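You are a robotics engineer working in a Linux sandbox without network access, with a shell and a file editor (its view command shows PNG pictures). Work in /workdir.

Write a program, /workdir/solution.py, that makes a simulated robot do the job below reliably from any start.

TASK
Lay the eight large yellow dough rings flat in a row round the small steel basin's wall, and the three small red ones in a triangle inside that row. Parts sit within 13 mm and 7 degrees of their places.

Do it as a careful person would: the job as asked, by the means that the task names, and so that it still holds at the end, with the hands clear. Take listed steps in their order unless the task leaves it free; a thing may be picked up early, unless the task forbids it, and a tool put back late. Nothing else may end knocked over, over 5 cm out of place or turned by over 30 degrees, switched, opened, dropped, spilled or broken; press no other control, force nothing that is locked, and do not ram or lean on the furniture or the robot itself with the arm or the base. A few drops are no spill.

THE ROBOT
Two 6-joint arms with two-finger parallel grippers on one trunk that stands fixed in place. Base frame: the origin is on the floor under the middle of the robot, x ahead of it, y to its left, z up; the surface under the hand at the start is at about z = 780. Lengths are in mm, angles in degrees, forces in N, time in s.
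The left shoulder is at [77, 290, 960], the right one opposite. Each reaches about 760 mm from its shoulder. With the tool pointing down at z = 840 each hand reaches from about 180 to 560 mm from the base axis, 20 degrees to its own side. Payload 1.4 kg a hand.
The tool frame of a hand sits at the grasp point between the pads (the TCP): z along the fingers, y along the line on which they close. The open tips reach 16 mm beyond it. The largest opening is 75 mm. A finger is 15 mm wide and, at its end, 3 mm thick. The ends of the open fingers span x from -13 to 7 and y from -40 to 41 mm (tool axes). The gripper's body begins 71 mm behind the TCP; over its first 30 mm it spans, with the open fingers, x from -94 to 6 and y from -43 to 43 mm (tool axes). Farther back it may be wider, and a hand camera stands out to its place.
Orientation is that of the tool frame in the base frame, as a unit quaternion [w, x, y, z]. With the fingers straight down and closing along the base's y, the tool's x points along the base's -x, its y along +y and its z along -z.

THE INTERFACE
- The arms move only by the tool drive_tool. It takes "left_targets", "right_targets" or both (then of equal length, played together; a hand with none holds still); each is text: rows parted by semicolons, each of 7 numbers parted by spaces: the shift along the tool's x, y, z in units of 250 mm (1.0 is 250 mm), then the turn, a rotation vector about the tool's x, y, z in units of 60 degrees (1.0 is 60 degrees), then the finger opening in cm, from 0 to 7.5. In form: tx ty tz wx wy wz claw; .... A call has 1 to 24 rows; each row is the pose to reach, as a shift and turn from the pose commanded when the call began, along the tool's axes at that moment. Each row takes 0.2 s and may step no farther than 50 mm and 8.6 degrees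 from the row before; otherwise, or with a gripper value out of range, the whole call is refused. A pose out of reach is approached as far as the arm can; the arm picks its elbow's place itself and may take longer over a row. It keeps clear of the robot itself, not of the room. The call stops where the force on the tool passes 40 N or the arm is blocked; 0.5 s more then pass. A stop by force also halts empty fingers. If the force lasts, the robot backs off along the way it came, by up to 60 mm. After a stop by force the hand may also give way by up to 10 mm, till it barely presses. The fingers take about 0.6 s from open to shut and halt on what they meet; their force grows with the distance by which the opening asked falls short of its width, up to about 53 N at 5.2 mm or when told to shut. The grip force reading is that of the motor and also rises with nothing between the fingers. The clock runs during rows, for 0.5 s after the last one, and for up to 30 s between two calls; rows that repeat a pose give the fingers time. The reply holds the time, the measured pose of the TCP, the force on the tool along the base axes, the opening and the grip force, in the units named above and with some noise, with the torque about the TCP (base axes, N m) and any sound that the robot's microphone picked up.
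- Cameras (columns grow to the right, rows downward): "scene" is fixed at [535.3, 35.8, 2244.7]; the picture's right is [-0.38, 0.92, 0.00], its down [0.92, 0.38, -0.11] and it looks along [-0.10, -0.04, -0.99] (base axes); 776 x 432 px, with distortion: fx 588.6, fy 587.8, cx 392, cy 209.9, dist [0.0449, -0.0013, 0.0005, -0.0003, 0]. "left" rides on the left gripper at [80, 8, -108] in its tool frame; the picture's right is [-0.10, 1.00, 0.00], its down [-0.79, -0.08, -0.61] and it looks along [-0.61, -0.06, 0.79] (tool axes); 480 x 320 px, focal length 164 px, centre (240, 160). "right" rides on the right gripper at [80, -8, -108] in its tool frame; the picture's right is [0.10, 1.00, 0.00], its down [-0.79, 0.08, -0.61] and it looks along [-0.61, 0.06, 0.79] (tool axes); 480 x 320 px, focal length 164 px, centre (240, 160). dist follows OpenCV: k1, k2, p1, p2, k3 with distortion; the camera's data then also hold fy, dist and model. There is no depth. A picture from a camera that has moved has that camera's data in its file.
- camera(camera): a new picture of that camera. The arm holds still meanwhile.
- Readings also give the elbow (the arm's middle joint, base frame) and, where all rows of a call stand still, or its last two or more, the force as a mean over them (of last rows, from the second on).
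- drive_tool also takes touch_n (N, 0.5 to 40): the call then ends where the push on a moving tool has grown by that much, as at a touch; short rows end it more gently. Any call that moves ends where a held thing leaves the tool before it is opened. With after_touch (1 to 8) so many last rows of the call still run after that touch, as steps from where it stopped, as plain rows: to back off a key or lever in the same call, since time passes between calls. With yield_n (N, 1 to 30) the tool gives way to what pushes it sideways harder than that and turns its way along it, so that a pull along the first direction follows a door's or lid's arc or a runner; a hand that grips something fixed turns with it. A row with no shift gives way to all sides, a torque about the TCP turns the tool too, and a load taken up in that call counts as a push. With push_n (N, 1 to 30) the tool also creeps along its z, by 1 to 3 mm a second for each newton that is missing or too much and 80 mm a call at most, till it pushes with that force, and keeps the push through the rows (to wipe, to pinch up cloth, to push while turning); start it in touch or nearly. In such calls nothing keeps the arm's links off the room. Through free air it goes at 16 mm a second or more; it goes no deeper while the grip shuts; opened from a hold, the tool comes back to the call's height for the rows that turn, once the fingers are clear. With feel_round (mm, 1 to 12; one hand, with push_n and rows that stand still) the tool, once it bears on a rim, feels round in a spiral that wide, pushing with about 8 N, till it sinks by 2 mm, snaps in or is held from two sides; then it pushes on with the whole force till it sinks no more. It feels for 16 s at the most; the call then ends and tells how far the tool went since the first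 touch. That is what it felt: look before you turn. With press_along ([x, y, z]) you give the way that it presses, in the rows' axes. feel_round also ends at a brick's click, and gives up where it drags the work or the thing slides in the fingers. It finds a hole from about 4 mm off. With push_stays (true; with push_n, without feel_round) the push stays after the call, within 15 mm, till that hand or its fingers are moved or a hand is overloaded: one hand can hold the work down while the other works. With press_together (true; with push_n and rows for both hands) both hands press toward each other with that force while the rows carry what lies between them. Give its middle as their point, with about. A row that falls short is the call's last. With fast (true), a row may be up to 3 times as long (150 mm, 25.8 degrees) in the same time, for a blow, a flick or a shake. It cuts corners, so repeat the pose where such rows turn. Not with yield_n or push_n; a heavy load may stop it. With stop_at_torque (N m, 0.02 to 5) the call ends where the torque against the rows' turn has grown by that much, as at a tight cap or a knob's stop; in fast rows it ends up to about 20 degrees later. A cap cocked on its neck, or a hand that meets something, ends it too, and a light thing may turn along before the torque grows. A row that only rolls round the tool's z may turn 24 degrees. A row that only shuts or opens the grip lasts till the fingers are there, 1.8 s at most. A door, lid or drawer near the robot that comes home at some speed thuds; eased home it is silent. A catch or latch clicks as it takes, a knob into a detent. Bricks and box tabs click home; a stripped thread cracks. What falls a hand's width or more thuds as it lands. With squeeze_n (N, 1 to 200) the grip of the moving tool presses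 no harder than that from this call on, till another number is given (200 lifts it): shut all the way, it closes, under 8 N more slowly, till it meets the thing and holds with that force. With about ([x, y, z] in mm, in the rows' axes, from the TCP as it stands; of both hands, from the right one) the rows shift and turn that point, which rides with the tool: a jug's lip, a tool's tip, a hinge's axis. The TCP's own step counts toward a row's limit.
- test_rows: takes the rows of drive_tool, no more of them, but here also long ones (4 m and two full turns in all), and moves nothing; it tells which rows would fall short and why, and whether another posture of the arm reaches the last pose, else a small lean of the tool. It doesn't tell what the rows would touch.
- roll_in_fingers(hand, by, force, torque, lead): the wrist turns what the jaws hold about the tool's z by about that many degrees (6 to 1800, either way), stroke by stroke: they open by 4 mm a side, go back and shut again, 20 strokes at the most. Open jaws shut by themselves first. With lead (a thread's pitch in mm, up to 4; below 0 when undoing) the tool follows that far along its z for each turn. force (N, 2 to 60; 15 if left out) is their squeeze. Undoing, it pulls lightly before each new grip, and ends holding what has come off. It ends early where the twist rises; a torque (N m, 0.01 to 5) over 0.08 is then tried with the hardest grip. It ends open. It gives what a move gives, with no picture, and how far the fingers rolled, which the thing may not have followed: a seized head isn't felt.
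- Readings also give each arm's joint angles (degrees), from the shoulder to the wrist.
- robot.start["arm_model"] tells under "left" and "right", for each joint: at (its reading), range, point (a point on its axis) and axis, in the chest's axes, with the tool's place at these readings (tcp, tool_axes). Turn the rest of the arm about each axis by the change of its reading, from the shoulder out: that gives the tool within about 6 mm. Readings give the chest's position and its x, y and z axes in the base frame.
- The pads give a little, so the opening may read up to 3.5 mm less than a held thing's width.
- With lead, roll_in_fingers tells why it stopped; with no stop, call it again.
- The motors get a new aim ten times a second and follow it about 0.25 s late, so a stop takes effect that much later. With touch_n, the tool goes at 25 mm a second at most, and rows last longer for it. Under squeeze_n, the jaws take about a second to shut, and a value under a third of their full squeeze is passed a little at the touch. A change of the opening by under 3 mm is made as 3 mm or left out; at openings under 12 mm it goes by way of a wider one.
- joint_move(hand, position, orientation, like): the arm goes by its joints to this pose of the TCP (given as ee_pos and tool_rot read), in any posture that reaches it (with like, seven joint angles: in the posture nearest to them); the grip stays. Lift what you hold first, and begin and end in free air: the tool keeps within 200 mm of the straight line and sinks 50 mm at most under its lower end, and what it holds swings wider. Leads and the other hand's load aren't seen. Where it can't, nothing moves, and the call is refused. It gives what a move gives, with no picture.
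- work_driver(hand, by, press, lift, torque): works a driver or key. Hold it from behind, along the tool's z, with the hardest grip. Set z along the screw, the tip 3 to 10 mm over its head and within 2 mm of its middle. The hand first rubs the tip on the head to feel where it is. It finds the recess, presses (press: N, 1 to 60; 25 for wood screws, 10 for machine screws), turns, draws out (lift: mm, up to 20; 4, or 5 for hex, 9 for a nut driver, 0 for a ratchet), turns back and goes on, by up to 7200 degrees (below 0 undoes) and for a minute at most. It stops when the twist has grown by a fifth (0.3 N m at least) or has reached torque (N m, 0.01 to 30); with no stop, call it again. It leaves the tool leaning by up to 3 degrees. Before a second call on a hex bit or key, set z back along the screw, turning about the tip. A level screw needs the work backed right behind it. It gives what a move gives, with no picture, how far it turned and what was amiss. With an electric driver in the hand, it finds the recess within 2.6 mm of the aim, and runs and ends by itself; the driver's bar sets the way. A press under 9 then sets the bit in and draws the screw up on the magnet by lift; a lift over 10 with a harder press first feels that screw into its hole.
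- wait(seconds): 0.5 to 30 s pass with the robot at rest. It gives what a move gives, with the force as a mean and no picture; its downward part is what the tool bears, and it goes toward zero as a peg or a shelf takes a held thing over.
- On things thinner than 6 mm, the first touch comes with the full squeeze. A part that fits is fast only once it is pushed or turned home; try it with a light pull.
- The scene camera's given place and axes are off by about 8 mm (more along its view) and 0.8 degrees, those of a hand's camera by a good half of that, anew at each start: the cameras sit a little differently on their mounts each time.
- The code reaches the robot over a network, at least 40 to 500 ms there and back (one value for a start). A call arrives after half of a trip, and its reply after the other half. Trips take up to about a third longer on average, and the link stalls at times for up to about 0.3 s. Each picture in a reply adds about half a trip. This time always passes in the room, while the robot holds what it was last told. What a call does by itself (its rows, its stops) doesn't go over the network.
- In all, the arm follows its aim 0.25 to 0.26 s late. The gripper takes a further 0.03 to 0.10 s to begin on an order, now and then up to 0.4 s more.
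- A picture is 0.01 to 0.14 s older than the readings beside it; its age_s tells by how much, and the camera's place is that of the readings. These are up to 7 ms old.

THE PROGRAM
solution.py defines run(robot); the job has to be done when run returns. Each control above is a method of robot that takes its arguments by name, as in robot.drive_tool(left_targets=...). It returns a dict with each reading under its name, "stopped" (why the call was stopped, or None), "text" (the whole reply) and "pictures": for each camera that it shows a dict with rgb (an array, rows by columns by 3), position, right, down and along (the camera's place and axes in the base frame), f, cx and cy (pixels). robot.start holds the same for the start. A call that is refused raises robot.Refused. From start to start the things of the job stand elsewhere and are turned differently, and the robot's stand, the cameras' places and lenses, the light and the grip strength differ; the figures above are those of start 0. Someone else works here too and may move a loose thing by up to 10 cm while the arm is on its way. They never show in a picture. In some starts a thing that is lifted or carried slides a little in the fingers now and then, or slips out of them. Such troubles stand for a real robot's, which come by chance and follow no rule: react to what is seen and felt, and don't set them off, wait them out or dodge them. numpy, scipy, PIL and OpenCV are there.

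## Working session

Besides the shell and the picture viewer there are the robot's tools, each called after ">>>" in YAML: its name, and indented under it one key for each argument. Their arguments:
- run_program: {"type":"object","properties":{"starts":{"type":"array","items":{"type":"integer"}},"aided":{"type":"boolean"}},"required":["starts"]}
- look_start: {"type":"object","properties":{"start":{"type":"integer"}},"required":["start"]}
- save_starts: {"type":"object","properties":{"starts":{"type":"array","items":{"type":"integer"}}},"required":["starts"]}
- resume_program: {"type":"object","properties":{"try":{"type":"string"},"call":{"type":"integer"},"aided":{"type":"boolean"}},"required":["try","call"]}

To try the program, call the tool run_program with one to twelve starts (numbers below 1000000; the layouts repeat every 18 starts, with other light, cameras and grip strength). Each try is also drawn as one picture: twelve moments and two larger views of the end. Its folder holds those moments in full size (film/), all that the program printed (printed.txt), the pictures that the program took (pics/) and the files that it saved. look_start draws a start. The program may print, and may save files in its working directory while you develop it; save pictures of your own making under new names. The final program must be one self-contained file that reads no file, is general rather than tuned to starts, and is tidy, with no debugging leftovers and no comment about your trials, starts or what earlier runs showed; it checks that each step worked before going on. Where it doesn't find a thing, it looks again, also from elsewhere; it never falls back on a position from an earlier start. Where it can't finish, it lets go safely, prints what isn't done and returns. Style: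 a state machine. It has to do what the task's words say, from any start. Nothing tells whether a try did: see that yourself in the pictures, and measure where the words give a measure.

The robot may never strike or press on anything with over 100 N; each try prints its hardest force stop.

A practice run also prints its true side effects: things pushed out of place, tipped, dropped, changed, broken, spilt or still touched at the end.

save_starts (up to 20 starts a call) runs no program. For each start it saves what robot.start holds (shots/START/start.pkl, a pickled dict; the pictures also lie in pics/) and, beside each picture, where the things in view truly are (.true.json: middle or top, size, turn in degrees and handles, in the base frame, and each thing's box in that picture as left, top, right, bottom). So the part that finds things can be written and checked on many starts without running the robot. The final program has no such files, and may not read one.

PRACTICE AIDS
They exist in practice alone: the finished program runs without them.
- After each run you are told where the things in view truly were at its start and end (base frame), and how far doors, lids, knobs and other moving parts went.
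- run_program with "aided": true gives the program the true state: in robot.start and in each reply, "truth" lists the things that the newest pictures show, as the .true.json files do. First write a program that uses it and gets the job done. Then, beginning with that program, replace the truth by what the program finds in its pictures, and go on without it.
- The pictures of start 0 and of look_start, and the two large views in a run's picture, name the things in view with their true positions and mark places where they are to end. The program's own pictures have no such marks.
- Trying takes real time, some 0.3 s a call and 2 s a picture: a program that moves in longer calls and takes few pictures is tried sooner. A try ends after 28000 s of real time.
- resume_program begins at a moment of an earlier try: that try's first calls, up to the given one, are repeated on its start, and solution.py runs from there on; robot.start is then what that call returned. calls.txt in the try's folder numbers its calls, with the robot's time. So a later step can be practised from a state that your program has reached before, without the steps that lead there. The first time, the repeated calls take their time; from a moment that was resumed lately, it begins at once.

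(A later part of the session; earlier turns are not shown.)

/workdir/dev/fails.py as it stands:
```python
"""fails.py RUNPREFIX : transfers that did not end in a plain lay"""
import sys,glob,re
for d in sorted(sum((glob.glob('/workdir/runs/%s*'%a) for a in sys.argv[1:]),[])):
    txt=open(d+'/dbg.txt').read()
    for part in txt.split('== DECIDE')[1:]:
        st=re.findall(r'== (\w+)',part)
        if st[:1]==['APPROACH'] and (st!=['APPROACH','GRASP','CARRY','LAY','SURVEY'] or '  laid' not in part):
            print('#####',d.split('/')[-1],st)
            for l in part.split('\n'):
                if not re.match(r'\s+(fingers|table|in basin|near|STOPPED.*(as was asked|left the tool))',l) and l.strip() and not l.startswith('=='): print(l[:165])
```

>>> run_program:
  starts: [247,251,255,256,258,259,262,263,265,266,268,269]
  aided: true

```text
start 247: the program ran to its end; ended at 1009 s after 469 calls; force stops 0; side effects: none; picture: runs/047_start247/film.png
truly, at the start (base frame, mm): small steel basin middle [398.0, -1.0, 799.0], turned 91.0 degrees; large yellow dough ring middle [305.0, 456.0, 797.0], turned 91.0 degrees; large yellow dough ring middle [297.0, 370.0, 797.0], turned 66.0 degrees; large yellow dough ring middle [345.0, 289.0, 797.0], turned -158.0 degrees; large yellow dough ring middle [349.0, 200.0, 797.0], turned 15.0 degrees; large yellow dough ring middle [397.0, 497.0, 797.0], turned -47.0 degrees; large yellow dough ring middle [445.0, 384.0, 797.0], turned -50.0 degrees; large yellow dough ring middle [454.0, 294.0, 797.0], turned -167.0 degrees; large yellow dough ring middle [467.0, 212.0, 797.0], turned 82.0 degrees; small red dough ring middle [415.0, -195.0, 793.0], turned 146.0 degrees; small red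 dough ring middle [400.0, -262.0, 793.0], turned 152.0 degrees; small red dough ring middle [362.0, -327.0, 797.0], turned 157.0 degrees; wide pastry board middle [382.0, 332.0, 786.0], turned -85.0 degrees; narrow pastry board middle [343.0, -269.0, 786.0], turned -105.0 degrees
truly, at the end (base frame, mm): small steel basin middle [390.0, 36.0, 799.0], turned 92.0 degrees; large yellow dough ring middle [392.0, -39.0, 789.0], turned 14.0 degrees; large yellow dough ring middle [443.0, -16.0, 789.0], turned 20.0 degrees; large yellow dough ring middle [463.0, 36.0, 789.0], turned -134.0 degrees; large yellow dough ring middle [314.0, 41.0, 789.0], turned 71.0 degrees; large yellow dough ring middle [389.0, 112.0, 789.0], turned -88.0 degrees; large yellow dough ring middle [335.0, 90.0, 789.0], turned 2.0 degrees; large yellow dough ring middle [337.0, -18.0, 789.0], turned -118.0 degrees; large yellow dough ring middle [442.0, 92.0, 789.0], turned -51.0 degrees; small red dough ring middle [374.0, 11.0, 789.0], turned -149.0 degrees; small red dough ring middle [378.0, 58.0, 789.0], turned -51.0 degrees; small red dough ring middle [412.0, 32.0, 789.0], turned -17.0 degrees; wide pastry board middle [381.0, 332.0, 786.0], turned -86.0 degrees; narrow pastry board middle [342.0, -271.0, 786.0], turned -105.0 degrees
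truly, parts that move: hanging ring turns from -1 (shut) to 100 (open) degrees: -0.4 at the start, -0.4 to -0.4 on the way, -0.4 at the end; kitchen scale tare button slides from 0 (shut) to 2 (open) mm: -0 at the start, -0 to -0 on the way, -0 at the end
A yellow ring seems to have left the fingers.
All rings lie in their places.
clock 1008 calls 469 real 1639

start 251: the program ran to its end; ended at 1166 s after 607 calls; force stops 0; side effects: none; picture: runs/047_start251/film.png
truly, at the start (base frame, mm): small steel basin middle [360.0, -150.0, 799.0], turned -90.0 degrees; large yellow dough ring middle [283.0, 325.0, 797.0], turned 177.0 degrees; large yellow dough ring middle [244.0, 215.0, 797.0], turned 86.0 degrees; large yellow dough ring middle [231.0, 127.0, 795.0], turned -43.0 degrees; large yellow dough ring middle [276.0, 46.0, 797.0], turned 10.0 degrees; large yellow dough ring middle [382.0, 358.0, 793.0], turned 63.0 degrees; large yellow dough ring middle [366.0, 218.0, 797.0], turned -165.0 degrees; large yellow dough ring middle [366.0, 131.0, 797.0], turned -13.0 degrees; large yellow dough ring middle [384.0, 22.0, 797.0], turned -125.0 degrees; small red dough ring middle [280.0, -359.0, 793.0], turned 37.0 degrees; small red dough ring middle [360.0, -456.0, 797.0], turned -111.0 degrees; small red dough ring middle [348.0, -519.0, 797.0], turned -71.0 degrees; wide pastry board middle [320.0, 175.0, 786.0], turned -90.0 degrees; narrow pastry board middle [320.0, -474.0, 786.0], turned -94.0 degrees
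truly, at the end (base frame, mm): small steel basin middle [364.0, -180.0, 799.0], turned -93.0 degrees; large yellow dough ring middle [438.0, -186.0, 789.0], turned 92.0 degrees; large yellow dough ring middle [360.0, -256.0, 789.0], turned 70.0 degrees; large yellow dough ring middle [420.0, -129.0, 789.0], turned -149.0 degrees; large yellow dough ring middle [317.0, -124.0, 789.0], turned 114.0 degrees; large yellow dough ring middle [370.0, -106.0, 789.0], turned -87.0 degrees; large yellow dough ring middle [292.0, -179.0, 789.0], turned 179.0 degrees; large yellow dough ring middle [311.0, -235.0, 789.0], turned -33.0 degrees; large yellow dough ring middle [411.0, -239.0, 789.0], turned -164.0 degrees; small red dough ring middle [354.0, -157.0, 789.0], turned 38.0 degrees; small red dough ring middle [350.0, -202.0, 789.0], turned 66.0 degrees; small red dough ring middle [390.0, -182.0, 789.0], turned -6.0 degrees; green water bottle middle [360.0, 592.0, 907.0], turned -90.0 degrees; narrow pastry board middle [320.0, -473.0, 786.0], turned -95.0 degrees
truly, parts that move: kitchen scale tare button slides from 0 (shut) to 2 (open) mm: -0 at the start, -0 to -0 on the way, -0 at the end; hanging ring turns from -1 (shut) to 100 (open) degrees: -0.4 at the start, -0.4 to -0.4 on the way, -0.4 at the end; pail handle turns from 0 (shut) to 200 (open) degrees: -0 at the start, -0 to -0 on the way, -0 at the end
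carry was cut short: stopped in row 13 (right hand): the arm was blocked (hand on something outside); the commanded pose is now the measured one
A yellow ring seems to have left the fingers.
All rings lie in their places.
clock 1165 calls 607 real 1926

start 255: the program ran to its end; ended at 1076 s after 568 calls; force stops 0; side effects: none; picture: runs/047_start255/film.png
truly, at the start (base frame, mm): small steel basin middle [439.0, -159.0, 799.0], turned -89.0 degrees; large yellow dough ring middle [362.0, 355.0, 797.0], turned -178.0 degrees; large yellow dough ring middle [305.0, 276.0, 796.0], turned 58.0 degrees; large yellow dough ring middle [383.0, 193.0, 797.0], turned 6.0 degrees; large yellow dough ring middle [287.0, 93.0, 797.0], turned 15.0 degrees; large yellow dough ring middle [463.0, 362.0, 797.0], turned -67.0 degrees; large yellow dough ring middle [465.0, 274.0, 797.0], turned 156.0 degrees; large yellow dough ring middle [462.0, 175.0, 797.0], turned 65.0 degrees; large yellow dough ring middle [463.0, 90.0, 793.0], turned 12.0 degrees; small red dough ring middle [342.0, -360.0, 797.0], turned -164.0 degrees; small red dough ring middle [484.0, -385.0, 785.0], turned 150.0 degrees; small red dough ring middle [335.0, -543.0, 797.0], turned -168.0 degrees; bottle cap middle [410.0, 592.0, 1028.0], turned -90.0 degrees; green water bottle middle [410.0, 592.0, 907.0], turned -90.0 degrees; wide pastry board middle [385.0, 223.0, 786.0], turned -98.0 degrees; narrow pastry board middle [351.0, -428.0, 786.0], turned -84.0 degrees
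truly, at the end (base frame, mm): small steel basin middle [410.0, -138.0, 799.0], turned -90.0 degrees; large yellow dough ring middle [464.0, -190.0, 789.0], turned -121.0 degrees; large yellow dough ring middle [337.0, -139.0, 789.0], turned 99.0 degrees; large yellow dough ring middle [463.0, -82.0, 789.0], turned 35.0 degrees; large yellow dough ring middle [487.0, -139.0, 789.0], turned 39.0 degrees; large yellow dough ring middle [409.0, -214.0, 789.0], turned -74.0 degrees; large yellow dough ring middle [360.0, -195.0, 789.0], turned 71.0 degrees; large yellow dough ring middle [358.0, -86.0, 789.0], turned 76.0 degrees; large yellow dough ring middle [409.0, -62.0, 789.0], turned -57.0 degrees; small red dough ring middle [396.0, -160.0, 789.0], turned 178.0 degrees; small red dough ring middle [435.0, -138.0, 789.0], turned -126.0 degrees; small red dough ring middle [399.0, -116.0, 789.0], turned 133.0 degrees; bottle cap middle [410.0, 592.0, 1028.0], turned -90.0 degrees; green water bottle middle [410.0, 592.0, 907.0], turned -90.0 degrees; narrow pastry board middle [351.0, -428.0, 786.0], turned -84.0 degrees
truly, parts that move: hanging ring turns from -1 (shut) to 100 (open) degrees: -0.4 at the start, -0.4 to -0.4 on the way, -0.4 at the end; kitchen scale tare button slides from 0 (shut) to 2 (open) mm: -0 at the start, -0 to -0 on the way, -0 at the end
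A yellow ring seems to have left the fingers.
A yellow ring seems to have left the fingers.
All rings lie in their places.
clock 1076 calls 568 real 1794

start 256: the program ran to its end; ended at 914 s after 495 calls; force stops 0; side effects: none; picture: runs/047_start256/film.png
truly, at the start (base frame, mm): small steel basin middle [390.0, -143.0, 799.0], turned 6.0 degrees; large yellow dough ring middle [243.0, 354.0, 794.0], turned -117.0 degrees; large yellow dough ring middle [236.0, 246.0, 797.0], turned -94.0 degrees; large yellow dough ring middle [267.0, 148.0, 797.0], turned -166.0 degrees; large yellow dough ring middle [239.0, 53.0, 797.0], turned 127.0 degrees; large yellow dough ring middle [395.0, 358.0, 793.0], turned 36.0 degrees; large yellow dough ring middle [404.0, 221.0, 794.0], turned 23.0 degrees; large yellow dough ring middle [354.0, 139.0, 797.0], turned -16.0 degrees; large yellow dough ring middle [389.0, 47.0, 796.0], turned -166.0 degrees; small red dough ring middle [339.0, -358.0, 795.0], turned -122.0 degrees; small red dough ring middle [343.0, -472.0, 795.0], turned -54.0 degrees; small red dough ring middle [321.0, -554.0, 797.0], turned 151.0 degrees; wide pastry board middle [310.0, 185.0, 786.0], turned -93.0 degrees; narrow pastry board middle [292.0, -442.0, 786.0], turned -88.0 degrees
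truly, at the end (base frame, mm): small steel basin middle [387.0, -144.0, 799.0], turned 6.0 degrees; large yellow dough ring middle [312.0, -144.0, 789.0], turned -21.0 degrees; large yellow dough ring middle [333.0, -195.0, 789.0], turned -34.0 degrees; large yellow dough ring middle [464.0, -145.0, 789.0], turned 129.0 degrees; large yellow dough ring middle [441.0, -199.0, 789.0], turned -131.0 degrees; large yellow dough ring middle [386.0, -68.0, 789.0], turned -80.0 degrees; large yellow dough ring middle [332.0, -92.0, 789.0], turned -34.0 degrees; large yellow dough ring middle [388.0, -219.0, 789.0], turned -28.0 degrees; large yellow dough ring middle [441.0, -95.0, 789.0], turned -115.0 degrees; small red dough ring middle [374.0, -166.0, 789.0], turned -127.0 degrees; small red dough ring middle [376.0, -120.0, 789.0], turned -85.0 degrees; small red dough ring middle [412.0, -144.0, 789.0], turned 175.0 degrees; green water bottle middle [360.0, 592.0, 907.0], turned -90.0 degrees; narrow pastry board middle [291.0, -443.0, 786.0], turned -88.0 degrees
truly, parts that move: hanging ring turns from -1 (shut) to 100 (open) degrees: -0.4 at the start, -0.4 to -0.4 on the way, -0.4 at the end; kitchen scale tare button slides from 0 (shut) to 2 (open) mm: -0 at the start, -0 to -0 on the way, -0 at the end; pail handle turns from 0 (shut) to 200 (open) degrees: -0 at the start, -0 to -0 on the way, -0 at the end
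A yellow ring seems to have left the fingers.
All rings lie in their places.
clock 914 calls 495 real 1635

start 258: the program ran to its end; ended at 931 s after 534 calls; force stops 0; side effects: none; picture: runs/047_start258/film.png
truly, at the start (base frame, mm): small steel basin middle [376.0, -44.0, 799.0], turned -95.0 degrees; large yellow dough ring middle [258.0, 451.0, 797.0], turned -152.0 degrees; large yellow dough ring middle [269.0, 334.0, 797.0], turned -134.0 degrees; large yellow dough ring middle [273.0, 250.0, 797.0], turned -162.0 degrees; large yellow dough ring middle [224.0, 156.0, 794.0], turned 0.0 degrees; large yellow dough ring middle [405.0, 421.0, 793.0], turned -43.0 degrees; large yellow dough ring middle [359.0, 334.0, 797.0], turned -163.0 degrees; large yellow dough ring middle [361.0, 248.0, 797.0], turned -11.0 degrees; large yellow dough ring middle [405.0, 170.0, 795.0], turned 15.0 degrees; small red dough ring middle [352.0, -257.0, 791.0], turned 153.0 degrees; small red dough ring middle [278.0, -259.0, 797.0], turned 71.0 degrees; small red dough ring middle [305.0, -422.0, 797.0], turned 49.0 degrees; wide pastry board middle [314.0, 291.0, 786.0], turned -89.0 degrees; narrow pastry board middle [288.0, -323.0, 786.0], turned -95.0 degrees; dough scrap middle [676.0, 84.0, 794.0]; striped board middle [622.0, 359.0, 788.0], turned -73.0 degrees
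truly, at the end (base frame, mm): small steel basin middle [380.0, -47.0, 799.0], turned -96.0 degrees; large yellow dough ring middle [374.0, 29.0, 789.0], turned 24.0 degrees; large yellow dough ring middle [451.0, -43.0, 789.0], turned 89.0 degrees; large yellow dough ring middle [427.0, 13.0, 789.0], turned -144.0 degrees; large yellow dough ring middle [323.0, 1.0, 789.0], turned -43.0 degrees; large yellow dough ring middle [328.0, -103.0, 789.0], turned -48.0 degrees; large yellow dough ring middle [433.0, -102.0, 789.0], turned 168.0 degrees; large yellow dough ring middle [380.0, -120.0, 789.0], turned 23.0 degrees; large yellow dough ring middle [307.0, -53.0, 789.0], turned -100.0 degrees; small red dough ring middle [367.0, -24.0, 789.0], turned 103.0 degrees; small red dough ring middle [367.0, -70.0, 789.0], turned 163.0 degrees; small red dough ring middle [402.0, -48.0, 789.0], turned 68.0 degrees; bottle cap middle [360.0, 692.0, 1028.0], turned -90.0 degrees; green water bottle middle [360.0, 692.0, 907.0], turned -90.0 degrees; narrow pastry board middle [288.0, -323.0, 786.0], turned -95.0 degrees; wide pastry board middle [314.0, 290.0, 786.0], turned -89.0 degrees
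truly, parts that move: hanging ring turns from -1 (shut) to 100 (open) degrees: -0.4 at the start, -0.4 to -0.4 on the way, -0.4 at the end; kitchen scale tare button slides from 0 (shut) to 2 (open) mm: -0 at the start, -0 to -0 on the way, -0 at the end
All rings lie in their places.
clock 931 calls 534 real 1587

start 259: the program ran to its end; ended at 888 s after 495 calls; force stops 0; side effects: none; picture: runs/047_start259/film.png
truly, at the start (base frame, mm): small steel basin middle [466.0, -108.0, 799.0], turned -93.0 degrees; large yellow dough ring middle [328.0, 400.0, 797.0], turned -62.0 degrees; large yellow dough ring middle [311.0, 316.0, 797.0], turned -175.0 degrees; large yellow dough ring middle [273.0, 215.0, 793.0], turned -140.0 degrees; large yellow dough ring middle [321.0, 107.0, 797.0], turned -123.0 degrees; large yellow dough ring middle [441.0, 368.0, 797.0], turned 81.0 degrees; large yellow dough ring middle [428.0, 281.0, 797.0], turned -175.0 degrees; large yellow dough ring middle [431.0, 200.0, 797.0], turned 85.0 degrees; large yellow dough ring middle [443.0, 85.0, 793.0], turned -111.0 degrees; small red dough ring middle [296.0, -387.0, 791.0], turned 18.0 degrees; small red dough ring middle [377.0, -307.0, 797.0], turned -79.0 degrees; small red dough ring middle [398.0, -500.0, 792.0], turned -165.0 degrees; wide pastry board middle [375.0, 247.0, 786.0], turned -100.0 degrees; narrow pastry board middle [355.0, -375.0, 786.0], turned -90.0 degrees
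truly, at the end (base frame, mm): small steel basin middle [468.0, -106.0, 799.0], turned -96.0 degrees; large yellow dough ring middle [412.0, -153.0, 789.0], turned -177.0 degrees; large yellow dough ring middle [391.0, -103.0, 789.0], turned 113.0 degrees; large yellow dough ring middle [520.0, -162.0, 789.0], turned -5.0 degrees; large yellow dough ring middle [544.0, -111.0, 789.0], turned -162.0 degrees; large yellow dough ring middle [469.0, -30.0, 789.0], turned -9.0 degrees; large yellow dough ring middle [467.0, -183.0, 789.0], turned 134.0 degrees; large yellow dough ring middle [416.0, -50.0, 789.0], turned 92.0 degrees; large yellow dough ring middle [520.0, -57.0, 789.0], turned -73.0 degrees; small red dough ring middle [491.0, -108.0, 789.0], turned 144.0 degrees; small red dough ring middle [458.0, -83.0, 789.0], turned -114.0 degrees; small red dough ring middle [456.0, -128.0, 789.0], turned -63.0 degrees; green water bottle middle [410.0, 642.0, 907.0], turned -90.0 degrees; narrow pastry board middle [355.0, -375.0, 786.0], turned -90.0 degrees; wide pastry board middle [375.0, 247.0, 786.0], turned -100.0 degrees
truly, parts that move: kitchen scale tare button slides from 0 (shut) to 2 (open) mm: -0 at the start, -0 to -0 on the way, -0 at the end; hanging ring turns from -1 (shut) to 100 (open) degrees: -0.4 at the start, -0.4 to -0.4 on the way, -0.4 at the end
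A yellow ring seems to have left the fingers.
grasp was cut short: the hand fell short of its goal
All rings lie in their places.
clock 888 calls 495 real 1583

start 262: the program ran to its end; ended at 1611 s after 732 calls; force stops 0; side effects: none; picture: runs/047_start262/film.png
truly, at the start (base frame, mm): small steel basin middle [501.0, -150.0, 799.0], turned -90.0 degrees; large yellow dough ring middle [422.0, 306.0, 797.0], turned -169.0 degrees; large yellow dough ring middle [420.0, 222.0, 797.0], turned -134.0 degrees; large yellow dough ring middle [425.0, 137.0, 797.0], turned -162.0 degrees; large yellow dough ring middle [425.0, 49.0, 797.0], turned 12.0 degrees; large yellow dough ring middle [547.0, 355.0, 792.0], turned -33.0 degrees; large yellow dough ring middle [552.0, 269.0, 794.0], turned -60.0 degrees; large yellow dough ring middle [513.0, 136.0, 797.0], turned -11.0 degrees; large yellow dough ring middle [524.0, 29.0, 797.0], turned 64.0 degrees; small red dough ring middle [496.0, -350.0, 797.0], turned -126.0 degrees; small red dough ring middle [430.0, -429.0, 797.0], turned 179.0 degrees; small red dough ring middle [499.0, -518.0, 797.0], turned -89.0 degrees; wide pastry board middle [466.0, 178.0, 786.0], turned -89.0 degrees; narrow pastry board middle [466.0, -453.0, 786.0], turned -88.0 degrees
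truly, at the end (base frame, mm): small steel basin middle [504.0, -147.0, 799.0], turned -90.0 degrees; large yellow dough ring middle [502.0, -224.0, 789.0], turned -175.0 degrees; large yellow dough ring middle [503.0, -70.0, 799.0], turned -167.0 degrees; large yellow dough ring middle [556.0, -95.0, 789.0], turned -143.0 degrees; large yellow dough ring middle [579.0, -152.0, 789.0], turned -24.0 degrees; large yellow dough ring middle [450.0, -201.0, 789.0], turned 178.0 degrees; large yellow dough ring middle [448.0, -97.0, 789.0], turned -62.0 degrees; large yellow dough ring middle [496.0, -74.0, 789.0], turned 70.0 degrees; large yellow dough ring middle [555.0, -199.0, 789.0], turned -29.0 degrees; small red dough ring middle [527.0, -147.0, 789.0], turned -177.0 degrees; small red dough ring middle [492.0, -171.0, 789.0], turned -157.0 degrees; small red dough ring middle [495.0, -128.0, 789.0], turned -170.0 degrees; green water bottle middle [510.0, 592.0, 907.0], turned -90.0 degrees; narrow pastry board middle [466.0, -456.0, 786.0], turned -87.0 degrees
truly, parts that move: kitchen scale tare button slides from 0 (shut) to 2 (open) mm: -0 at the start, -0 to -0 on the way, -0 at the end; hanging ring turns from -1 (shut) to 100 (open) degrees: -0.4 at the start, -0.4 to -0.4 on the way, -0.4 at the end
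grasp was cut short: the hand fell short of its goal
carry was cut short: the hand fell short of its goal
carry was cut short: the hand fell short of its goal
Not done: 1 of the 8 yellow rings are not flat in their places.
clock 1611 calls 732 real 2430

start 263: the program ran to its end; ended at 1226 s after 649 calls; force stops 0; side effects: none; picture: runs/047_start263/film.png
truly, at the start (base frame, mm): small steel basin middle [492.0, -59.0, 799.0], turned -88.0 degrees; large yellow dough ring middle [454.0, 446.0, 797.0], turned -15.0 degrees; large yellow dough ring middle [426.0, 320.0, 797.0], turned -136.0 degrees; large yellow dough ring middle [429.0, 235.0, 797.0], turned -163.0 degrees; large yellow dough ring middle [374.0, 121.0, 793.0], turned 122.0 degrees; large yellow dough ring middle [547.0, 407.0, 797.0], turned 75.0 degrees; large yellow dough ring middle [516.0, 318.0, 797.0], turned -165.0 degrees; large yellow dough ring middle [516.0, 231.0, 797.0], turned -12.0 degrees; large yellow dough ring middle [514.0, 148.0, 797.0], turned -74.0 degrees; small red dough ring middle [476.0, -235.0, 797.0], turned -65.0 degrees; small red dough ring middle [416.0, -284.0, 797.0], turned -172.0 degrees; small red dough ring middle [509.0, -420.0, 792.0], turned 177.0 degrees; bottle cap middle [510.0, 692.0, 1028.0], turned -90.0 degrees; green water bottle middle [510.0, 692.0, 907.0], turned -90.0 degrees; narrow pastry board middle [444.0, -324.0, 786.0], turned -85.0 degrees; wide pastry board middle [470.0, 275.0, 786.0], turned -90.0 degrees
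truly, at the end (base frame, mm): small steel basin middle [491.0, -60.0, 799.0], turned -85.0 degrees; large yellow dough ring middle [435.0, -9.0, 789.0], turned -7.0 degrees; large yellow dough ring middle [490.0, -136.0, 789.0], turned -51.0 degrees; large yellow dough ring middle [484.0, 16.0, 789.0], turned 124.0 degrees; large yellow dough ring middle [562.0, -58.0, 789.0], turned -28.0 degrees; large yellow dough ring middle [419.0, -61.0, 789.0], turned -23.0 degrees; large yellow dough ring middle [538.0, -1.0, 789.0], turned 117.0 degrees; large yellow dough ring middle [547.0, -112.0, 789.0], turned -144.0 degrees; large yellow dough ring middle [440.0, -116.0, 789.0], turned 65.0 degrees; small red dough ring middle [514.0, -59.0, 789.0], turned -19.0 degrees; small red dough ring middle [478.0, -82.0, 789.0], turned -128.0 degrees; small red dough ring middle [470.0, -38.0, 789.0], turned 170.0 degrees; narrow pastry board middle [443.0, -322.0, 786.0], turned -84.0 degrees
truly, parts that move: kitchen scale tare button slides from 0 (shut) to 2 (open) mm: -0 at the start, -0 to -0 on the way, -0 at the end; hanging ring turns from -1 (shut) to 100 (open) degrees: -0.4 at the start, -0.4 to -0.4 on the way, -0.4 at the end
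A yellow ring seems to have left the fingers.
All rings lie in their places.
clock 1226 calls 649 real 2065

start 265: the program ran to its end; ended at 957 s after 521 calls; force stops 0; side effects: none; picture: runs/047_start265/film.png
truly, at the start (base frame, mm): small steel basin middle [398.0, -1.0, 799.0], turned 91.0 degrees; large yellow dough ring middle [305.0, 456.0, 797.0], turned 91.0 degrees; large yellow dough ring middle [297.0, 370.0, 797.0], turned 66.0 degrees; large yellow dough ring middle [345.0, 289.0, 797.0], turned -158.0 degrees; large yellow dough ring middle [349.0, 200.0, 797.0], turned 15.0 degrees; large yellow dough ring middle [397.0, 497.0, 797.0], turned -47.0 degrees; large yellow dough ring middle [445.0, 384.0, 797.0], turned -50.0 degrees; large yellow dough ring middle [454.0, 294.0, 797.0], turned -167.0 degrees; large yellow dough ring middle [467.0, 212.0, 797.0], turned 82.0 degrees; small red dough ring middle [415.0, -195.0, 793.0], turned 146.0 degrees; small red dough ring middle [400.0, -262.0, 793.0], turned 152.0 degrees; small red dough ring middle [362.0, -327.0, 797.0], turned 157.0 degrees; wide pastry board middle [382.0, 332.0, 786.0], turned -85.0 degrees; narrow pastry board middle [343.0, -269.0, 786.0], turned -105.0 degrees; striped board middle [672.0, 409.0, 788.0], turned -73.0 degrees
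truly, at the end (base frame, mm): small steel basin middle [400.0, 0.0, 799.0], turned 92.0 degrees; large yellow dough ring middle [326.0, -5.0, 789.0], turned 121.0 degrees; large yellow dough ring middle [398.0, 75.0, 789.0], turned 24.0 degrees; large yellow dough ring middle [452.0, -51.0, 789.0], turned 106.0 degrees; large yellow dough ring middle [474.0, 0.0, 789.0], turned 135.0 degrees; large yellow dough ring middle [354.0, -61.0, 789.0], turned -13.0 degrees; large yellow dough ring middle [345.0, 53.0, 789.0], turned -43.0 degrees; large yellow dough ring middle [452.0, 55.0, 789.0], turned 111.0 degrees; large yellow dough ring middle [406.0, -77.0, 789.0], turned 114.0 degrees; small red dough ring middle [387.0, 20.0, 789.0], turned -90.0 degrees; small red dough ring middle [386.0, -23.0, 789.0], turned 177.0 degrees; small red dough ring middle [422.0, 1.0, 789.0], turned -74.0 degrees; bottle cap middle [410.0, 742.0, 1028.0], turned -90.0 degrees; green water bottle middle [410.0, 742.0, 907.0], turned -90.0 degrees; wide pastry board middle [382.0, 332.0, 786.0], turned -85.0 degrees; narrow pastry board middle [341.0, -273.0, 786.0], turned -105.0 degrees
truly, parts that move: hanging ring turns from -1 (shut) to 100 (open) degrees: -0.4 at the start, -0.4 to -0.4 on the way, -0.4 at the end; kitchen scale tare button slides from 0 (shut) to 2 (open) mm: -0 at the start, -0 to -0 on the way, -0 at the end
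A yellow ring seems to have left the fingers.
All rings lie in their places.
clock 957 calls 521 real 1646

start 266: the program ran to its end; ended at 1060 s after 498 calls; force stops 0; side effects: none; picture: runs/047_start266/film.png
truly, at the start (base frame, mm): small steel basin middle [449.0, -52.0, 799.0], turned 88.0 degrees; large yellow dough ring middle [302.0, 459.0, 792.0], turned -30.0 degrees; large yellow dough ring middle [344.0, 331.0, 797.0], turned -135.0 degrees; large yellow dough ring middle [348.0, 246.0, 797.0], turned -162.0 degrees; large yellow dough ring middle [346.0, 158.0, 797.0], turned 11.0 degrees; large yellow dough ring middle [460.0, 453.0, 794.0], turned 79.0 degrees; large yellow dough ring middle [467.0, 330.0, 797.0], turned -36.0 degrees; large yellow dough ring middle [435.0, 244.0, 797.0], turned -12.0 degrees; large yellow dough ring middle [434.0, 161.0, 797.0], turned -73.0 degrees; small red dough ring middle [414.0, -281.0, 797.0], turned -25.0 degrees; small red dough ring middle [303.0, -401.0, 793.0], turned 121.0 degrees; small red dough ring middle [398.0, -455.0, 794.0], turned 40.0 degrees; wide pastry board middle [389.0, 287.0, 786.0], turned -89.0 degrees; narrow pastry board middle [359.0, -380.0, 786.0], turned -99.0 degrees
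truly, at the end (base frame, mm): small steel basin middle [475.0, -16.0, 799.0], turned 88.0 degrees; large yellow dough ring middle [523.0, 35.0, 789.0], turned -176.0 degrees; large yellow dough ring middle [525.0, -73.0, 789.0], turned -82.0 degrees; large yellow dough ring middle [422.0, -70.0, 789.0], turned -128.0 degrees; large yellow dough ring middle [549.0, -23.0, 789.0], turned -32.0 degrees; large yellow dough ring middle [421.0, 35.0, 789.0], turned 41.0 degrees; large yellow dough ring middle [398.0, -19.0, 789.0], turned 72.0 degrees; large yellow dough ring middle [473.0, -85.0, 789.0], turned 125.0 degrees; large yellow dough ring middle [474.0, 59.0, 789.0], turned -110.0 degrees; small red dough ring middle [495.0, -18.0, 789.0], turned 23.0 degrees; small red dough ring middle [463.0, 7.0, 789.0], turned 50.0 degrees; small red dough ring middle [458.0, -39.0, 789.0], turned 140.0 degrees; bottle cap middle [410.0, 692.0, 1028.0], turned -90.0 degrees; green water bottle middle [410.0, 692.0, 907.0], turned -90.0 degrees; narrow pastry board middle [360.0, -378.0, 786.0], turned -99.0 degrees; wide pastry board middle [389.0, 287.0, 786.0], turned -89.0 degrees
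truly, parts that move: hanging ring turns from -1 (shut) to 100 (open) degrees: -0.4 at the start, -0.4 to -0.4 on the way, -0.4 at the end; kitchen scale tare button slides from 0 (shut) to 2 (open) mm: -0 at the start, -0 to -0 on the way, -0 at the end
All rings lie in their places.
clock 1060 calls 498 real 1711

start 268: the program ran to its end; ended at 1200 s after 567 calls; force stops 0; side effects: none; picture: runs/047_start268/film.png
truly, at the start (base frame, mm): small steel basin middle [460.0, -150.0, 799.0], turned -90.0 degrees; large yellow dough ring middle [375.0, 333.0, 797.0], turned -21.0 degrees; large yellow dough ring middle [332.0, 220.0, 795.0], turned -113.0 degrees; large yellow dough ring middle [379.0, 135.0, 797.0], turned -163.0 degrees; large yellow dough ring middle [376.0, 46.0, 797.0], turned 10.0 degrees; large yellow dough ring middle [464.0, 361.0, 793.0], turned -47.0 degrees; large yellow dough ring middle [502.0, 271.0, 797.0], turned 143.0 degrees; large yellow dough ring middle [466.0, 131.0, 797.0], turned -13.0 degrees; large yellow dough ring middle [496.0, 15.0, 795.0], turned -4.0 degrees; small red dough ring middle [442.0, -320.0, 797.0], turned 104.0 degrees; small red dough ring middle [351.0, -454.0, 792.0], turned 163.0 degrees; small red dough ring middle [375.0, -556.0, 792.0], turned -58.0 degrees; bottle cap middle [460.0, 592.0, 1028.0], turned -90.0 degrees; green water bottle middle [460.0, 592.0, 907.0], turned -90.0 degrees; wide pastry board middle [420.0, 175.0, 786.0], turned -90.0 degrees; narrow pastry board middle [405.0, -425.0, 786.0], turned -90.0 degrees
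truly, at the end (base frame, mm): small steel basin middle [468.0, -150.0, 799.0], turned -87.0 degrees; large yellow dough ring middle [393.0, -157.0, 789.0], turned -168.0 degrees; large yellow dough ring middle [471.0, -226.0, 789.0], turned 2.0 degrees; large yellow dough ring middle [522.0, -201.0, 789.0], turned 13.0 degrees; large yellow dough ring middle [544.0, -145.0, 789.0], turned -6.0 degrees; large yellow dough ring middle [466.0, -74.0, 789.0], turned 158.0 degrees; large yellow dough ring middle [415.0, -103.0, 789.0], turned 91.0 degrees; large yellow dough ring middle [421.0, -209.0, 789.0], turned 172.0 degrees; large yellow dough ring middle [520.0, -96.0, 789.0], turned 174.0 degrees; small red dough ring middle [453.0, -174.0, 789.0], turned 111.0 degrees; small red dough ring middle [454.0, -130.0, 789.0], turned 78.0 degrees; small red dough ring middle [494.0, -150.0, 789.0], turned 53.0 degrees; green water bottle middle [460.0, 592.0, 907.0], turned -90.0 degrees; narrow pastry board middle [405.0, -425.0, 786.0], turned -90.0 degrees
truly, parts that move: hanging ring turns from -1 (shut) to 100 (open) degrees: -0.4 at the start, -0.4 to -0.4 on the way, -0.4 at the end; kitchen scale tare button slides from 0 (shut) to 2 (open) mm: -0 at the start, -0 to -0 on the way, -0 at the end
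All rings lie in their places.
clock 1199 calls 567 real 1993

start 269: the program ran to its end; ended at 1001 s after 491 calls; force stops 0; side effects: none; picture: runs/047_start269/film.png
truly, at the start (base frame, mm): small steel basin middle [360.0, -150.0, 799.0], turned -90.0 degrees; large yellow dough ring middle [283.0, 325.0, 797.0], turned 177.0 degrees; large yellow dough ring middle [244.0, 215.0, 797.0], turned 86.0 degrees; large yellow dough ring middle [231.0, 127.0, 795.0], turned -43.0 degrees; large yellow dough ring middle [276.0, 46.0, 797.0], turned 10.0 degrees; large yellow dough ring middle [382.0, 358.0, 793.0], turned 63.0 degrees; large yellow dough ring middle [366.0, 218.0, 797.0], turned -165.0 degrees; large yellow dough ring middle [366.0, 131.0, 797.0], turned -13.0 degrees; large yellow dough ring middle [384.0, 22.0, 797.0], turned -125.0 degrees; small red dough ring middle [280.0, -359.0, 793.0], turned 37.0 degrees; small red dough ring middle [360.0, -456.0, 797.0], turned -111.0 degrees; small red dough ring middle [348.0, -519.0, 797.0], turned -71.0 degrees; wide pastry board middle [320.0, 175.0, 786.0], turned -90.0 degrees; narrow pastry board middle [320.0, -474.0, 786.0], turned -94.0 degrees
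truly, at the end (base frame, mm): small steel basin middle [360.0, -147.0, 799.0], turned -93.0 degrees; large yellow dough ring middle [310.0, -95.0, 789.0], turned 179.0 degrees; large yellow dough ring middle [309.0, -204.0, 789.0], turned -173.0 degrees; large yellow dough ring middle [359.0, -223.0, 789.0], turned 13.0 degrees; large yellow dough ring middle [434.0, -150.0, 789.0], turned -137.0 degrees; large yellow dough ring middle [289.0, -146.0, 789.0], turned -153.0 degrees; large yellow dough ring middle [362.0, -72.0, 789.0], turned 109.0 degrees; large yellow dough ring middle [413.0, -97.0, 789.0], turned -3.0 degrees; large yellow dough ring middle [409.0, -202.0, 789.0], turned -163.0 degrees; small red dough ring middle [347.0, -124.0, 789.0], turned 32.0 degrees; small red dough ring middle [345.0, -169.0, 789.0], turned -110.0 degrees; small red dough ring middle [384.0, -147.0, 789.0], turned -120.0 degrees; bottle cap middle [360.0, 592.0, 1028.0], turned -90.0 degrees; green water bottle middle [360.0, 592.0, 907.0], turned -90.0 degrees; narrow pastry board middle [320.0, -474.0, 786.0], turned -95.0 degrees; pail handle middle [486.0, 752.0, 982.0], turned to -0.0 degrees (shut 0.0, open 200.0)
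truly, parts that move: pail handle turns from 0 (shut) to 200 (open) degrees: -0 at the start, -0 to -0 on the way, -0 at the end; hanging ring turns from -1 (shut) to 100 (open) degrees: -0.4 at the start, -0.4 to -0.4 on the way, -0.4 at the end; kitchen scale tare button slides from 0 (shut) to 2 (open) mm: -0 at the start, -0 to -0 on the way, -0 at the end
All rings lie in their places.
clock 1000 calls 491 real 1666
```

```bash
cd /workdir/dev; python summ.py 047; grep -h "INJECT\|  slide (" ../runs/047*/dbg.txt | cut -c1-120 | head -70
```

```text
047_start247  Y n8 max 6.1 tilt 0 R n3 max 4.3 tilt 0 CAL1 APP14 GRA12 LAY12 SLI1 INS2 SEA1 relay 0 layerr max 4.8 bmoved 1.5 NONE 8
047_start251  Y n8 max 6.0 tilt 0 R n3 max 1.2 tilt 0 CAL1 APP17 GRA16 LAY14 SLI2 INS4 SEA1 REC1 relay 1 layerr max 6.6 bmoved 27.4 NONE 5
047_start255  Y n8 max 4.2 tilt 0 R n3 max 1.1 tilt 0 CAL1 APP17 GRA17 LAY16 SLI1 INS1 relay 5 layerr max 3.5 bmoved 0.9 NONE 4
047_start256  Y n8 max 4.0 tilt 180 R n3 max 1.6 tilt 0 CAL1 APP13 GRA13 LAY11 SLI2 SEA1 relay 0 layerr max 5.2 bmoved 1.0 NONE 2
047_start258  Y n8 max 5.8 tilt 0 R n3 max 3.6 tilt 0 CAL1 APP17 GRA15 LAY12 SLI2 INS1 SEA1 relay 0 layerr max 11.8 bmoved 3.2 NONE 5
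047_start259  Y n8 max 3.9 tilt 0 R n3 max 2.5 tilt 0 CAL1 APP13 GRA13 LAY11 SLI2 INS1 SEA1 REC1 relay 1 layerr max 6.1 bmoved 0.5 NONE 2
047_start262  Y n8 max 7.3 tilt 0 R n3 max 4.8 tilt 0 CAL1 APP22 GRA17 LAY16 SLI2 INS6 SEA3 REC3 relay 3 layerr max 9.3 bmoved 1.9 NONE 14
047_start263  Y n8 max 4.9 tilt 0 R n3 max 6.6 tilt 0 CAL1 APP18 GRA17 LAY17 SLI2 INS5 SEA1 relay 2 layerr max 16.5 bmoved 3.6 NONE 6
047_start265  Y n8 max 7.1 tilt 0 R n3 max 3.5 tilt 0 CAL1 APP13 GRA13 LAY14 SLI2 INS4 relay 0 layerr max 3.8 bmoved 3.0 NONE 4
047_start266  Y n8 max 6.4 tilt 0 R n3 max 5.4 tilt 0 CAL1 APP14 GRA13 LAY13 SLI1 INS2 SEA1 relay 2 layerr max 5.2 bmoved 2.7 NONE 3
047_start268  Y n8 max 4.2 tilt 0 R n3 max 3.1 tilt 0 CAL1 APP16 GRA14 LAY14 SLI2 INS3 SEA2 relay 3 layerr max 40.7 bmoved 1.2 NONE 6
047_start269  Y n8 max 5.7 tilt 0 R n3 max 1.7 tilt 0 CAL1 APP13 GRA13 LAY12 SLI2 INS2 relay 0 layerr max 14.5 bmoved 2.0 NONE 2
INJECT blind [338.7 205.3 797. ]
INJECT drop part 0.42 [421.  265.8 858.2] r 264
  slide ('left', array([-21.2,  79.2,   3. ]), array([-18.1,  67.6,   0. ]))
INJECT slide
INJECT blind [266.7 344.7 797. ]
INJECT drop part 0.20 [267.7  95.6 869.6] r 273
  slide ('left', array([ 0., 82.,  3.]), array([ 0., 80.,  0.]))
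INJECT slide
  slide ('right', array([ -0.7, -82. ,   3. ]), array([ -0.6, -76. ,   0. ]))
INJECT drop part 1.00 [384.2 -89.7 849.4] r 88
  slide ('left', array([-62.8,  52.7,   3. ]), array([-53.6,  45. ,   0. ]))
INJECT slide
INJECT blind [ 320.2 -471.6  792.7]
INJECT drop part 0.17 [373.6  87.6 858.7] r 227
  slide ('left', array([-118.,   99.,    3.]), array([ 62.8, -52.7,   0. ]))
INJECT slide
  slide ('left', array([-64.4,  50.7,   3. ]), array([-63.5,  50. ,   0. ]))
INJECT blind [410.9 183.2 793.3]
INJECT offset [-5.  12.2  0. ]
  slide ('right', array([  7.1, -81.7,   3. ]), array([  6.1, -69.7,   0. ]))
INJECT slide
  slide ('left', array([-2., 82.,  3.]), array([-1.8, 72.9,  0. ]))
INJECT blind [ 351.9 -313.1  796.9]
INJECT drop part 1.00 [486.2 -60.3 858.6] r 69
  slide ('right', array([ -39.9, -148.8,    3. ]), array([21.2, 79.2,  0. ]))
INJECT slide
  slide ('right', array([-30.6, -76.1,   3. ]), array([-31.3, -77.7,   0. ]))
INJECT blind [551.7 278.  793. ]
INJECT drop part 0.84 [502.1 -41.5 860.7] r 93
  slide ('right', array([-133.4,   77. ,    3. ]), array([ 71., -41.,   0.]))
INJECT slide
  slide ('right', array([-75.8,  31.2,   3. ]), array([-76. ,  31.3,   0. ]))
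INJECT blind [560.9 412.2 797. ]
  slide ('left', array([-21.2,  79.2,   3. ]), array([-18.1,  67.6,   0. ]))
INJECT slide
INJECT offset [ 1.4 11.   0. ]
  slide ('right', array([ 10.8, -81.3,   3. ]), array([ 10.1, -76.2,   0. ]))
INJECT blind [447.7 381.9 797. ]
INJECT drop part 0.74 [439.4  -9.1 859. ] r 44
  slide ('right', array([-144.7,   52.7,    3. ]), array([ 86.5, -31.5,   0. ]))
INJECT slide
  slide ('right', array([-78.4,  24. ,   3. ]), array([-86. ,  26.4,   0. ]))
INJECT blind [434.9 338.6 797. ]
INJECT offset [6.1 7.6 0. ]
  slide ('right', array([ -88.3, -126.1,    3. ]), array([41.3, 59. ,  0. ]))
INJECT slide
INJECT blind [387.1 332.8 796.9]
INJECT drop part 0.67 [472.2 -75.7 847.6] r 76
  slide ('right', array([-133.4,   77. ,    3. ]), array([ 71., -41.,   0.]))
INJECT slide
  slide ('right', array([-71.9,  39.4,   3. ]), array([-74.3,  40.7,   0. ]))
INJECT drop part 1.00 [ 319.6 -187.6  867.2] r 65
  slide ('right', array([-34.7, -74.3,   3. ]), array([-38. , -81.6,   0. ]))
INJECT slide
  slide ('right', array([ -54. , -144.2,    3. ]), array([33. , 88.3,  0. ]))
```

```bash
cd /workdir/dev; python fails.py 047_start262 | head -150
```

```text
##### 047_start262 ['APPROACH', 'GRASP', 'RECOVER', 'CARRY', 'RECOVER', 'CARRY', 'CARRY', 'CARRY', 'RECOVER', 'SURVEY']
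 t=139 call=60
  transfer right yellow [424.9  61.1 797. ] tilt 0 -> [ 575.5 -134.6  789. ]  cost 1.1 slant -10 wrist [-12.   -3.3 -20.8] tries 0
  hover d [5.8 7.5 2. ] tilt 1 dir -170 q 0.92 guess tilt 0 dir 0 true d [0.4 1.  0. ] tilt 0
  low 26 miss [-0.2 -1.6 -0.8] d [-1.  -0.6  1.7] tilt 1 dir -175 q 0.87 guess tilt 0 dir 0 true d [0.4 1.  0. ] tilt 0
  low 13 miss [-0.4 -0.3 -1.9] d [-0.6  0.   0.9] tilt 1 dir -141 q 0.84 guess tilt 0 dir 0 true d [0.4 1.  0. ] tilt 0
    stop at 3.8
  down [ 1.1 -0.7 -4.1] True bend 32
  drop wrist [ -6.7  -9.5 -67.4] closing vs radial -45 back vs inward 45 ring tilt 0 clear wall 37.7 rings 40.2
  held [-1.  0. 12.] [-10.   0.] -> NONE sq 0.0 w 49.9 exp tilt 2 true d [16.   9.8 46.9] tilt 0
  rim None None
  target [ 0. -6.  0.] gap -33.1
    stop at 25.8
    stop at 14.0
    stop at 12.1
    stop at 11.3
##### 047_start262 ['APPROACH', 'SURVEY']
 t=902 call=429
  transfer left yellow [563.4 291.  795.8] tilt 30 -> [452.  52. 797.] RELAY cost 21.3 slant -40 wrist [-13.5   5.7  14.1] tries 0
  hover NONE guess tilt 30 dir 3 true d [ -66.5 -348.1    3.2] tilt 0
left seen 0 rim None pairs 0 tips [2, 2] mount [-6.6  0.5  0.7] offsets [-0.8  1.1  0.1  2.3 -3.  -5.8] [ 9.6 14.7  4.5]
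##### 047_start262 ['APPROACH', 'SURVEY']
 t=1098 call=514
  transfer right yellow [ 445.1 -183.9  789. ] tilt 0 -> [ 473.3 -155.1  789. ]  cost 6.8 slant -10 wrist [ -6.6 -10.4 -74.7] tries 2
  hover NONE guess tilt 0 dir 0 true d [ 50.4 -21.7   0. ] tilt 0
right seen 12 rim [ 547.9 -154.3  810.4] pairs 10 tips [2, 2] mount [ 3.1 -0.9 -1.7] offsets [-0.1  0.   1.1  2.2 -0.7 -1.5] [14.  16.1  1.4]
  hover NONE guess tilt 0 dir 0 true d [ 50.4 -21.7   0. ] tilt 0
##### 047_start262 ['APPROACH', 'SURVEY']
 t=1279 call=586
  transfer right yellow [ 511.8 -235.9  798.9] tilt 27 -> [ 473.3 -155.1  789. ]  cost 8.8 slant -10 wrist [-18.7  20.2 -37.3] tries 0
  hover NONE guess tilt 27 dir -108 true d [-16.2  30.2  -9.9] tilt 0
right seen 14 rim [ 550.6 -151.9  812.8] pairs 11 tips [2, 2] mount [ 3.1 -0.9 -1.7] offsets [-0.2  0.1  0.9  2.3 -0.6 -1.6] [13.1 17.1  1.3]
  hover d [-1.6 15.7  6.3] tilt 76 dir -71 q 0.54 guess tilt 27 dir -108 true d [-16.2  30.2  -9.9] tilt 0
##### 047_start262 ['APPROACH', 'SURVEY']
 t=1496 call=693
  transfer right yellow [ 502.4 -225.4  797.7] tilt 24 -> [ 473.3 -155.1  789. ]  cost 11.3 slant -10 wrist [-18.7  16.2 -39.2] tries 0
  hover d [-7.7 18.4 -7. ] tilt 6 dir -10 q 0.70 guess tilt 24 dir -109 true d [-6.8 19.7 -8.7] tilt 0
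##### 047_start262 ['APPROACH', 'SURVEY']
 t=1584 call=722
  transfer right yellow [ 490.9 -103.8  789. ] tilt 0 -> [ 428.2 -134.7  789. ]  cost 5.9 slant -15 wrist [-2.9 14.4 89.9] tries 3
  hover NONE guess tilt 0 dir 0 true d [ 4.  44.7  0. ] tilt 0
right seen 11 rim None pairs 10 tips [2, 2] mount [ 3.1 -0.9 -1.7] offsets [-0.1  0.   1.3  2.  -0.5 -1.5] [13.8 15.9  2.2]
  hover NONE guess tilt 0 dir 0 true d [ 4.  44.7  0. ] tilt 0
```

```bash
cd /workdir/dev; awk '/t=139 call=60/,/== DECIDE t=(19|2)[0-9][0-9]/' ../runs/047_start262/dbg.txt | head -70 | cut -c1-220; sed -n 62,110p ../runs/047_start262/calls.txt | cut -c1-160
```

```text
== DECIDE t=139 call=60
  transfer right yellow [424.9  61.1 797. ] tilt 0 -> [ 575.5 -134.6  789. ]  cost 1.1 slant -10 wrist [-12.   -3.3 -20.8] tries 0
== APPROACH t=139 call=60
    fingers 69.4 -> 68.9 / 0.1
  hover d [5.8 7.5 2. ] tilt 1 dir -170 q 0.92 guess tilt 0 dir 0 true d [0.4 1.  0. ] tilt 0
== GRASP t=153 call=64
  low 26 miss [-0.2 -1.6 -0.8] d [-1.  -0.6  1.7] tilt 1 dir -175 q 0.87 guess tilt 0 dir 0 true d [0.4 1.  0. ] tilt 0
  low 13 miss [-0.4 -0.3 -1.9] d [-0.6  0.   0.9] tilt 1 dir -141 q 0.84 guess tilt 0 dir 0 true d [0.4 1.  0. ] tilt 0
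  STOPPED drive_tool stopped in row 8 (right hand): the force on the tool changed by as much as was asked; the 
    stop at 3.8
  down [ 1.1 -0.7 -4.1] True bend 32
    fingers 55.9 -> 55.9 / 0.0
    fingers 53.8 -> 53.0 / 0.0
    fingers 50.9 -> 49.9 / 0.0
== RECOVER t=169 call=74
== CARRY t=171 call=75
  drop wrist [ -6.7  -9.5 -67.4] closing vs radial -45 back vs inward 45 ring tilt 0 clear wall 37.7 rings 40.2
  held [-1.  0. 12.] [-10.   0.] -> NONE sq 0.0 w 49.9 exp tilt 2 true d [16.   9.8 46.9] tilt 0
  rim None None
  near [ 6.7  5.4 -0.1] q0.9 NEW[ 6.6  3.  -0.1] q0.9
  target [ 0. -6.  0.] gap -33.1
== RECOVER t=178 call=78
== CARRY t=179 call=79
== CARRY t=181 call=80
== CARRY t=183 call=81
  STOPPED drive_tool stopped in row 10 (right hand): the force on the tool changed by as much as was asked; the
    stop at 25.8
  STOPPED drive_tool stopped in row 8 (right hand): the force on the tool changed by as much as was asked; the 
    stop at 14.0
  STOPPED drive_tool stopped in row 3 (right hand): the force on the tool changed by as much as was asked; the 
    stop at 12.1
  STOPPED drive_tool stopped in row 4 (right hand): the force on the tool changed by as much as was asked; the 
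    stop at 11.3
    fingers 57.4 -> 56.9 / 0.1
== RECOVER t=206 call=93
== SURVEY t=208 call=94
  table [ 500.5 -134.6] 10 placed 0 phase {'yellow': 0, 'red': 0} basin err [ 0.8 -0.7] TRUE 
   in basin 
== DECIDE t=214 call=97
62 148.5 s drive_tool
63 153.3 s drive_tool
64 153.7 s camera
65 156.1 s drive_tool
66 156.4 s camera
67 158.8 s drive_tool
68 159.1 s camera
69 160.9 s drive_tool
70 163.3 s drive_tool
71 164.6 s drive_tool
72 166.2 s drive_tool
73 167.2 s drive_tool
74 169.3 s drive_tool
75 171.0 s drive_tool
76 175.1 s drive_tool
77 175.5 s camera
78 177.8 s drive_tool
79 179.4 s drive_tool
80 181.1 s drive_tool
81 182.8 s drive_tool
82 184.5 s drive_tool
83 188.8 s drive_tool
84 190.2 s drive_tool
85 193.0 s drive_tool
86 194.5 s drive_tool
87 196.8 s drive_tool
88 198.3 s drive_tool
89 199.7 s drive_tool
90 201.2 s drive_tool
91 202.8 s drive_tool
92 203.9 s drive_tool
93 206.0 s drive_tool
94 207.6 s drive_tool
95 212.1 s drive_tool
96 214.5 s joint_move
97 214.9 s camera
98 219.2 s drive_tool
99 224.9 s drive_tool
100 229.5 s drive_tool
101 229.9 s camera
102 232.4 s drive_tool
103 232.8 s camera
104 235.2 s drive_tool
105 235.6 s camera
106 237.3 s drive_tool
107 239.4 s drive_tool
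108 240.7 s drive_tool
109 242.2 s drive_tool
110 243.3 s drive_tool
```

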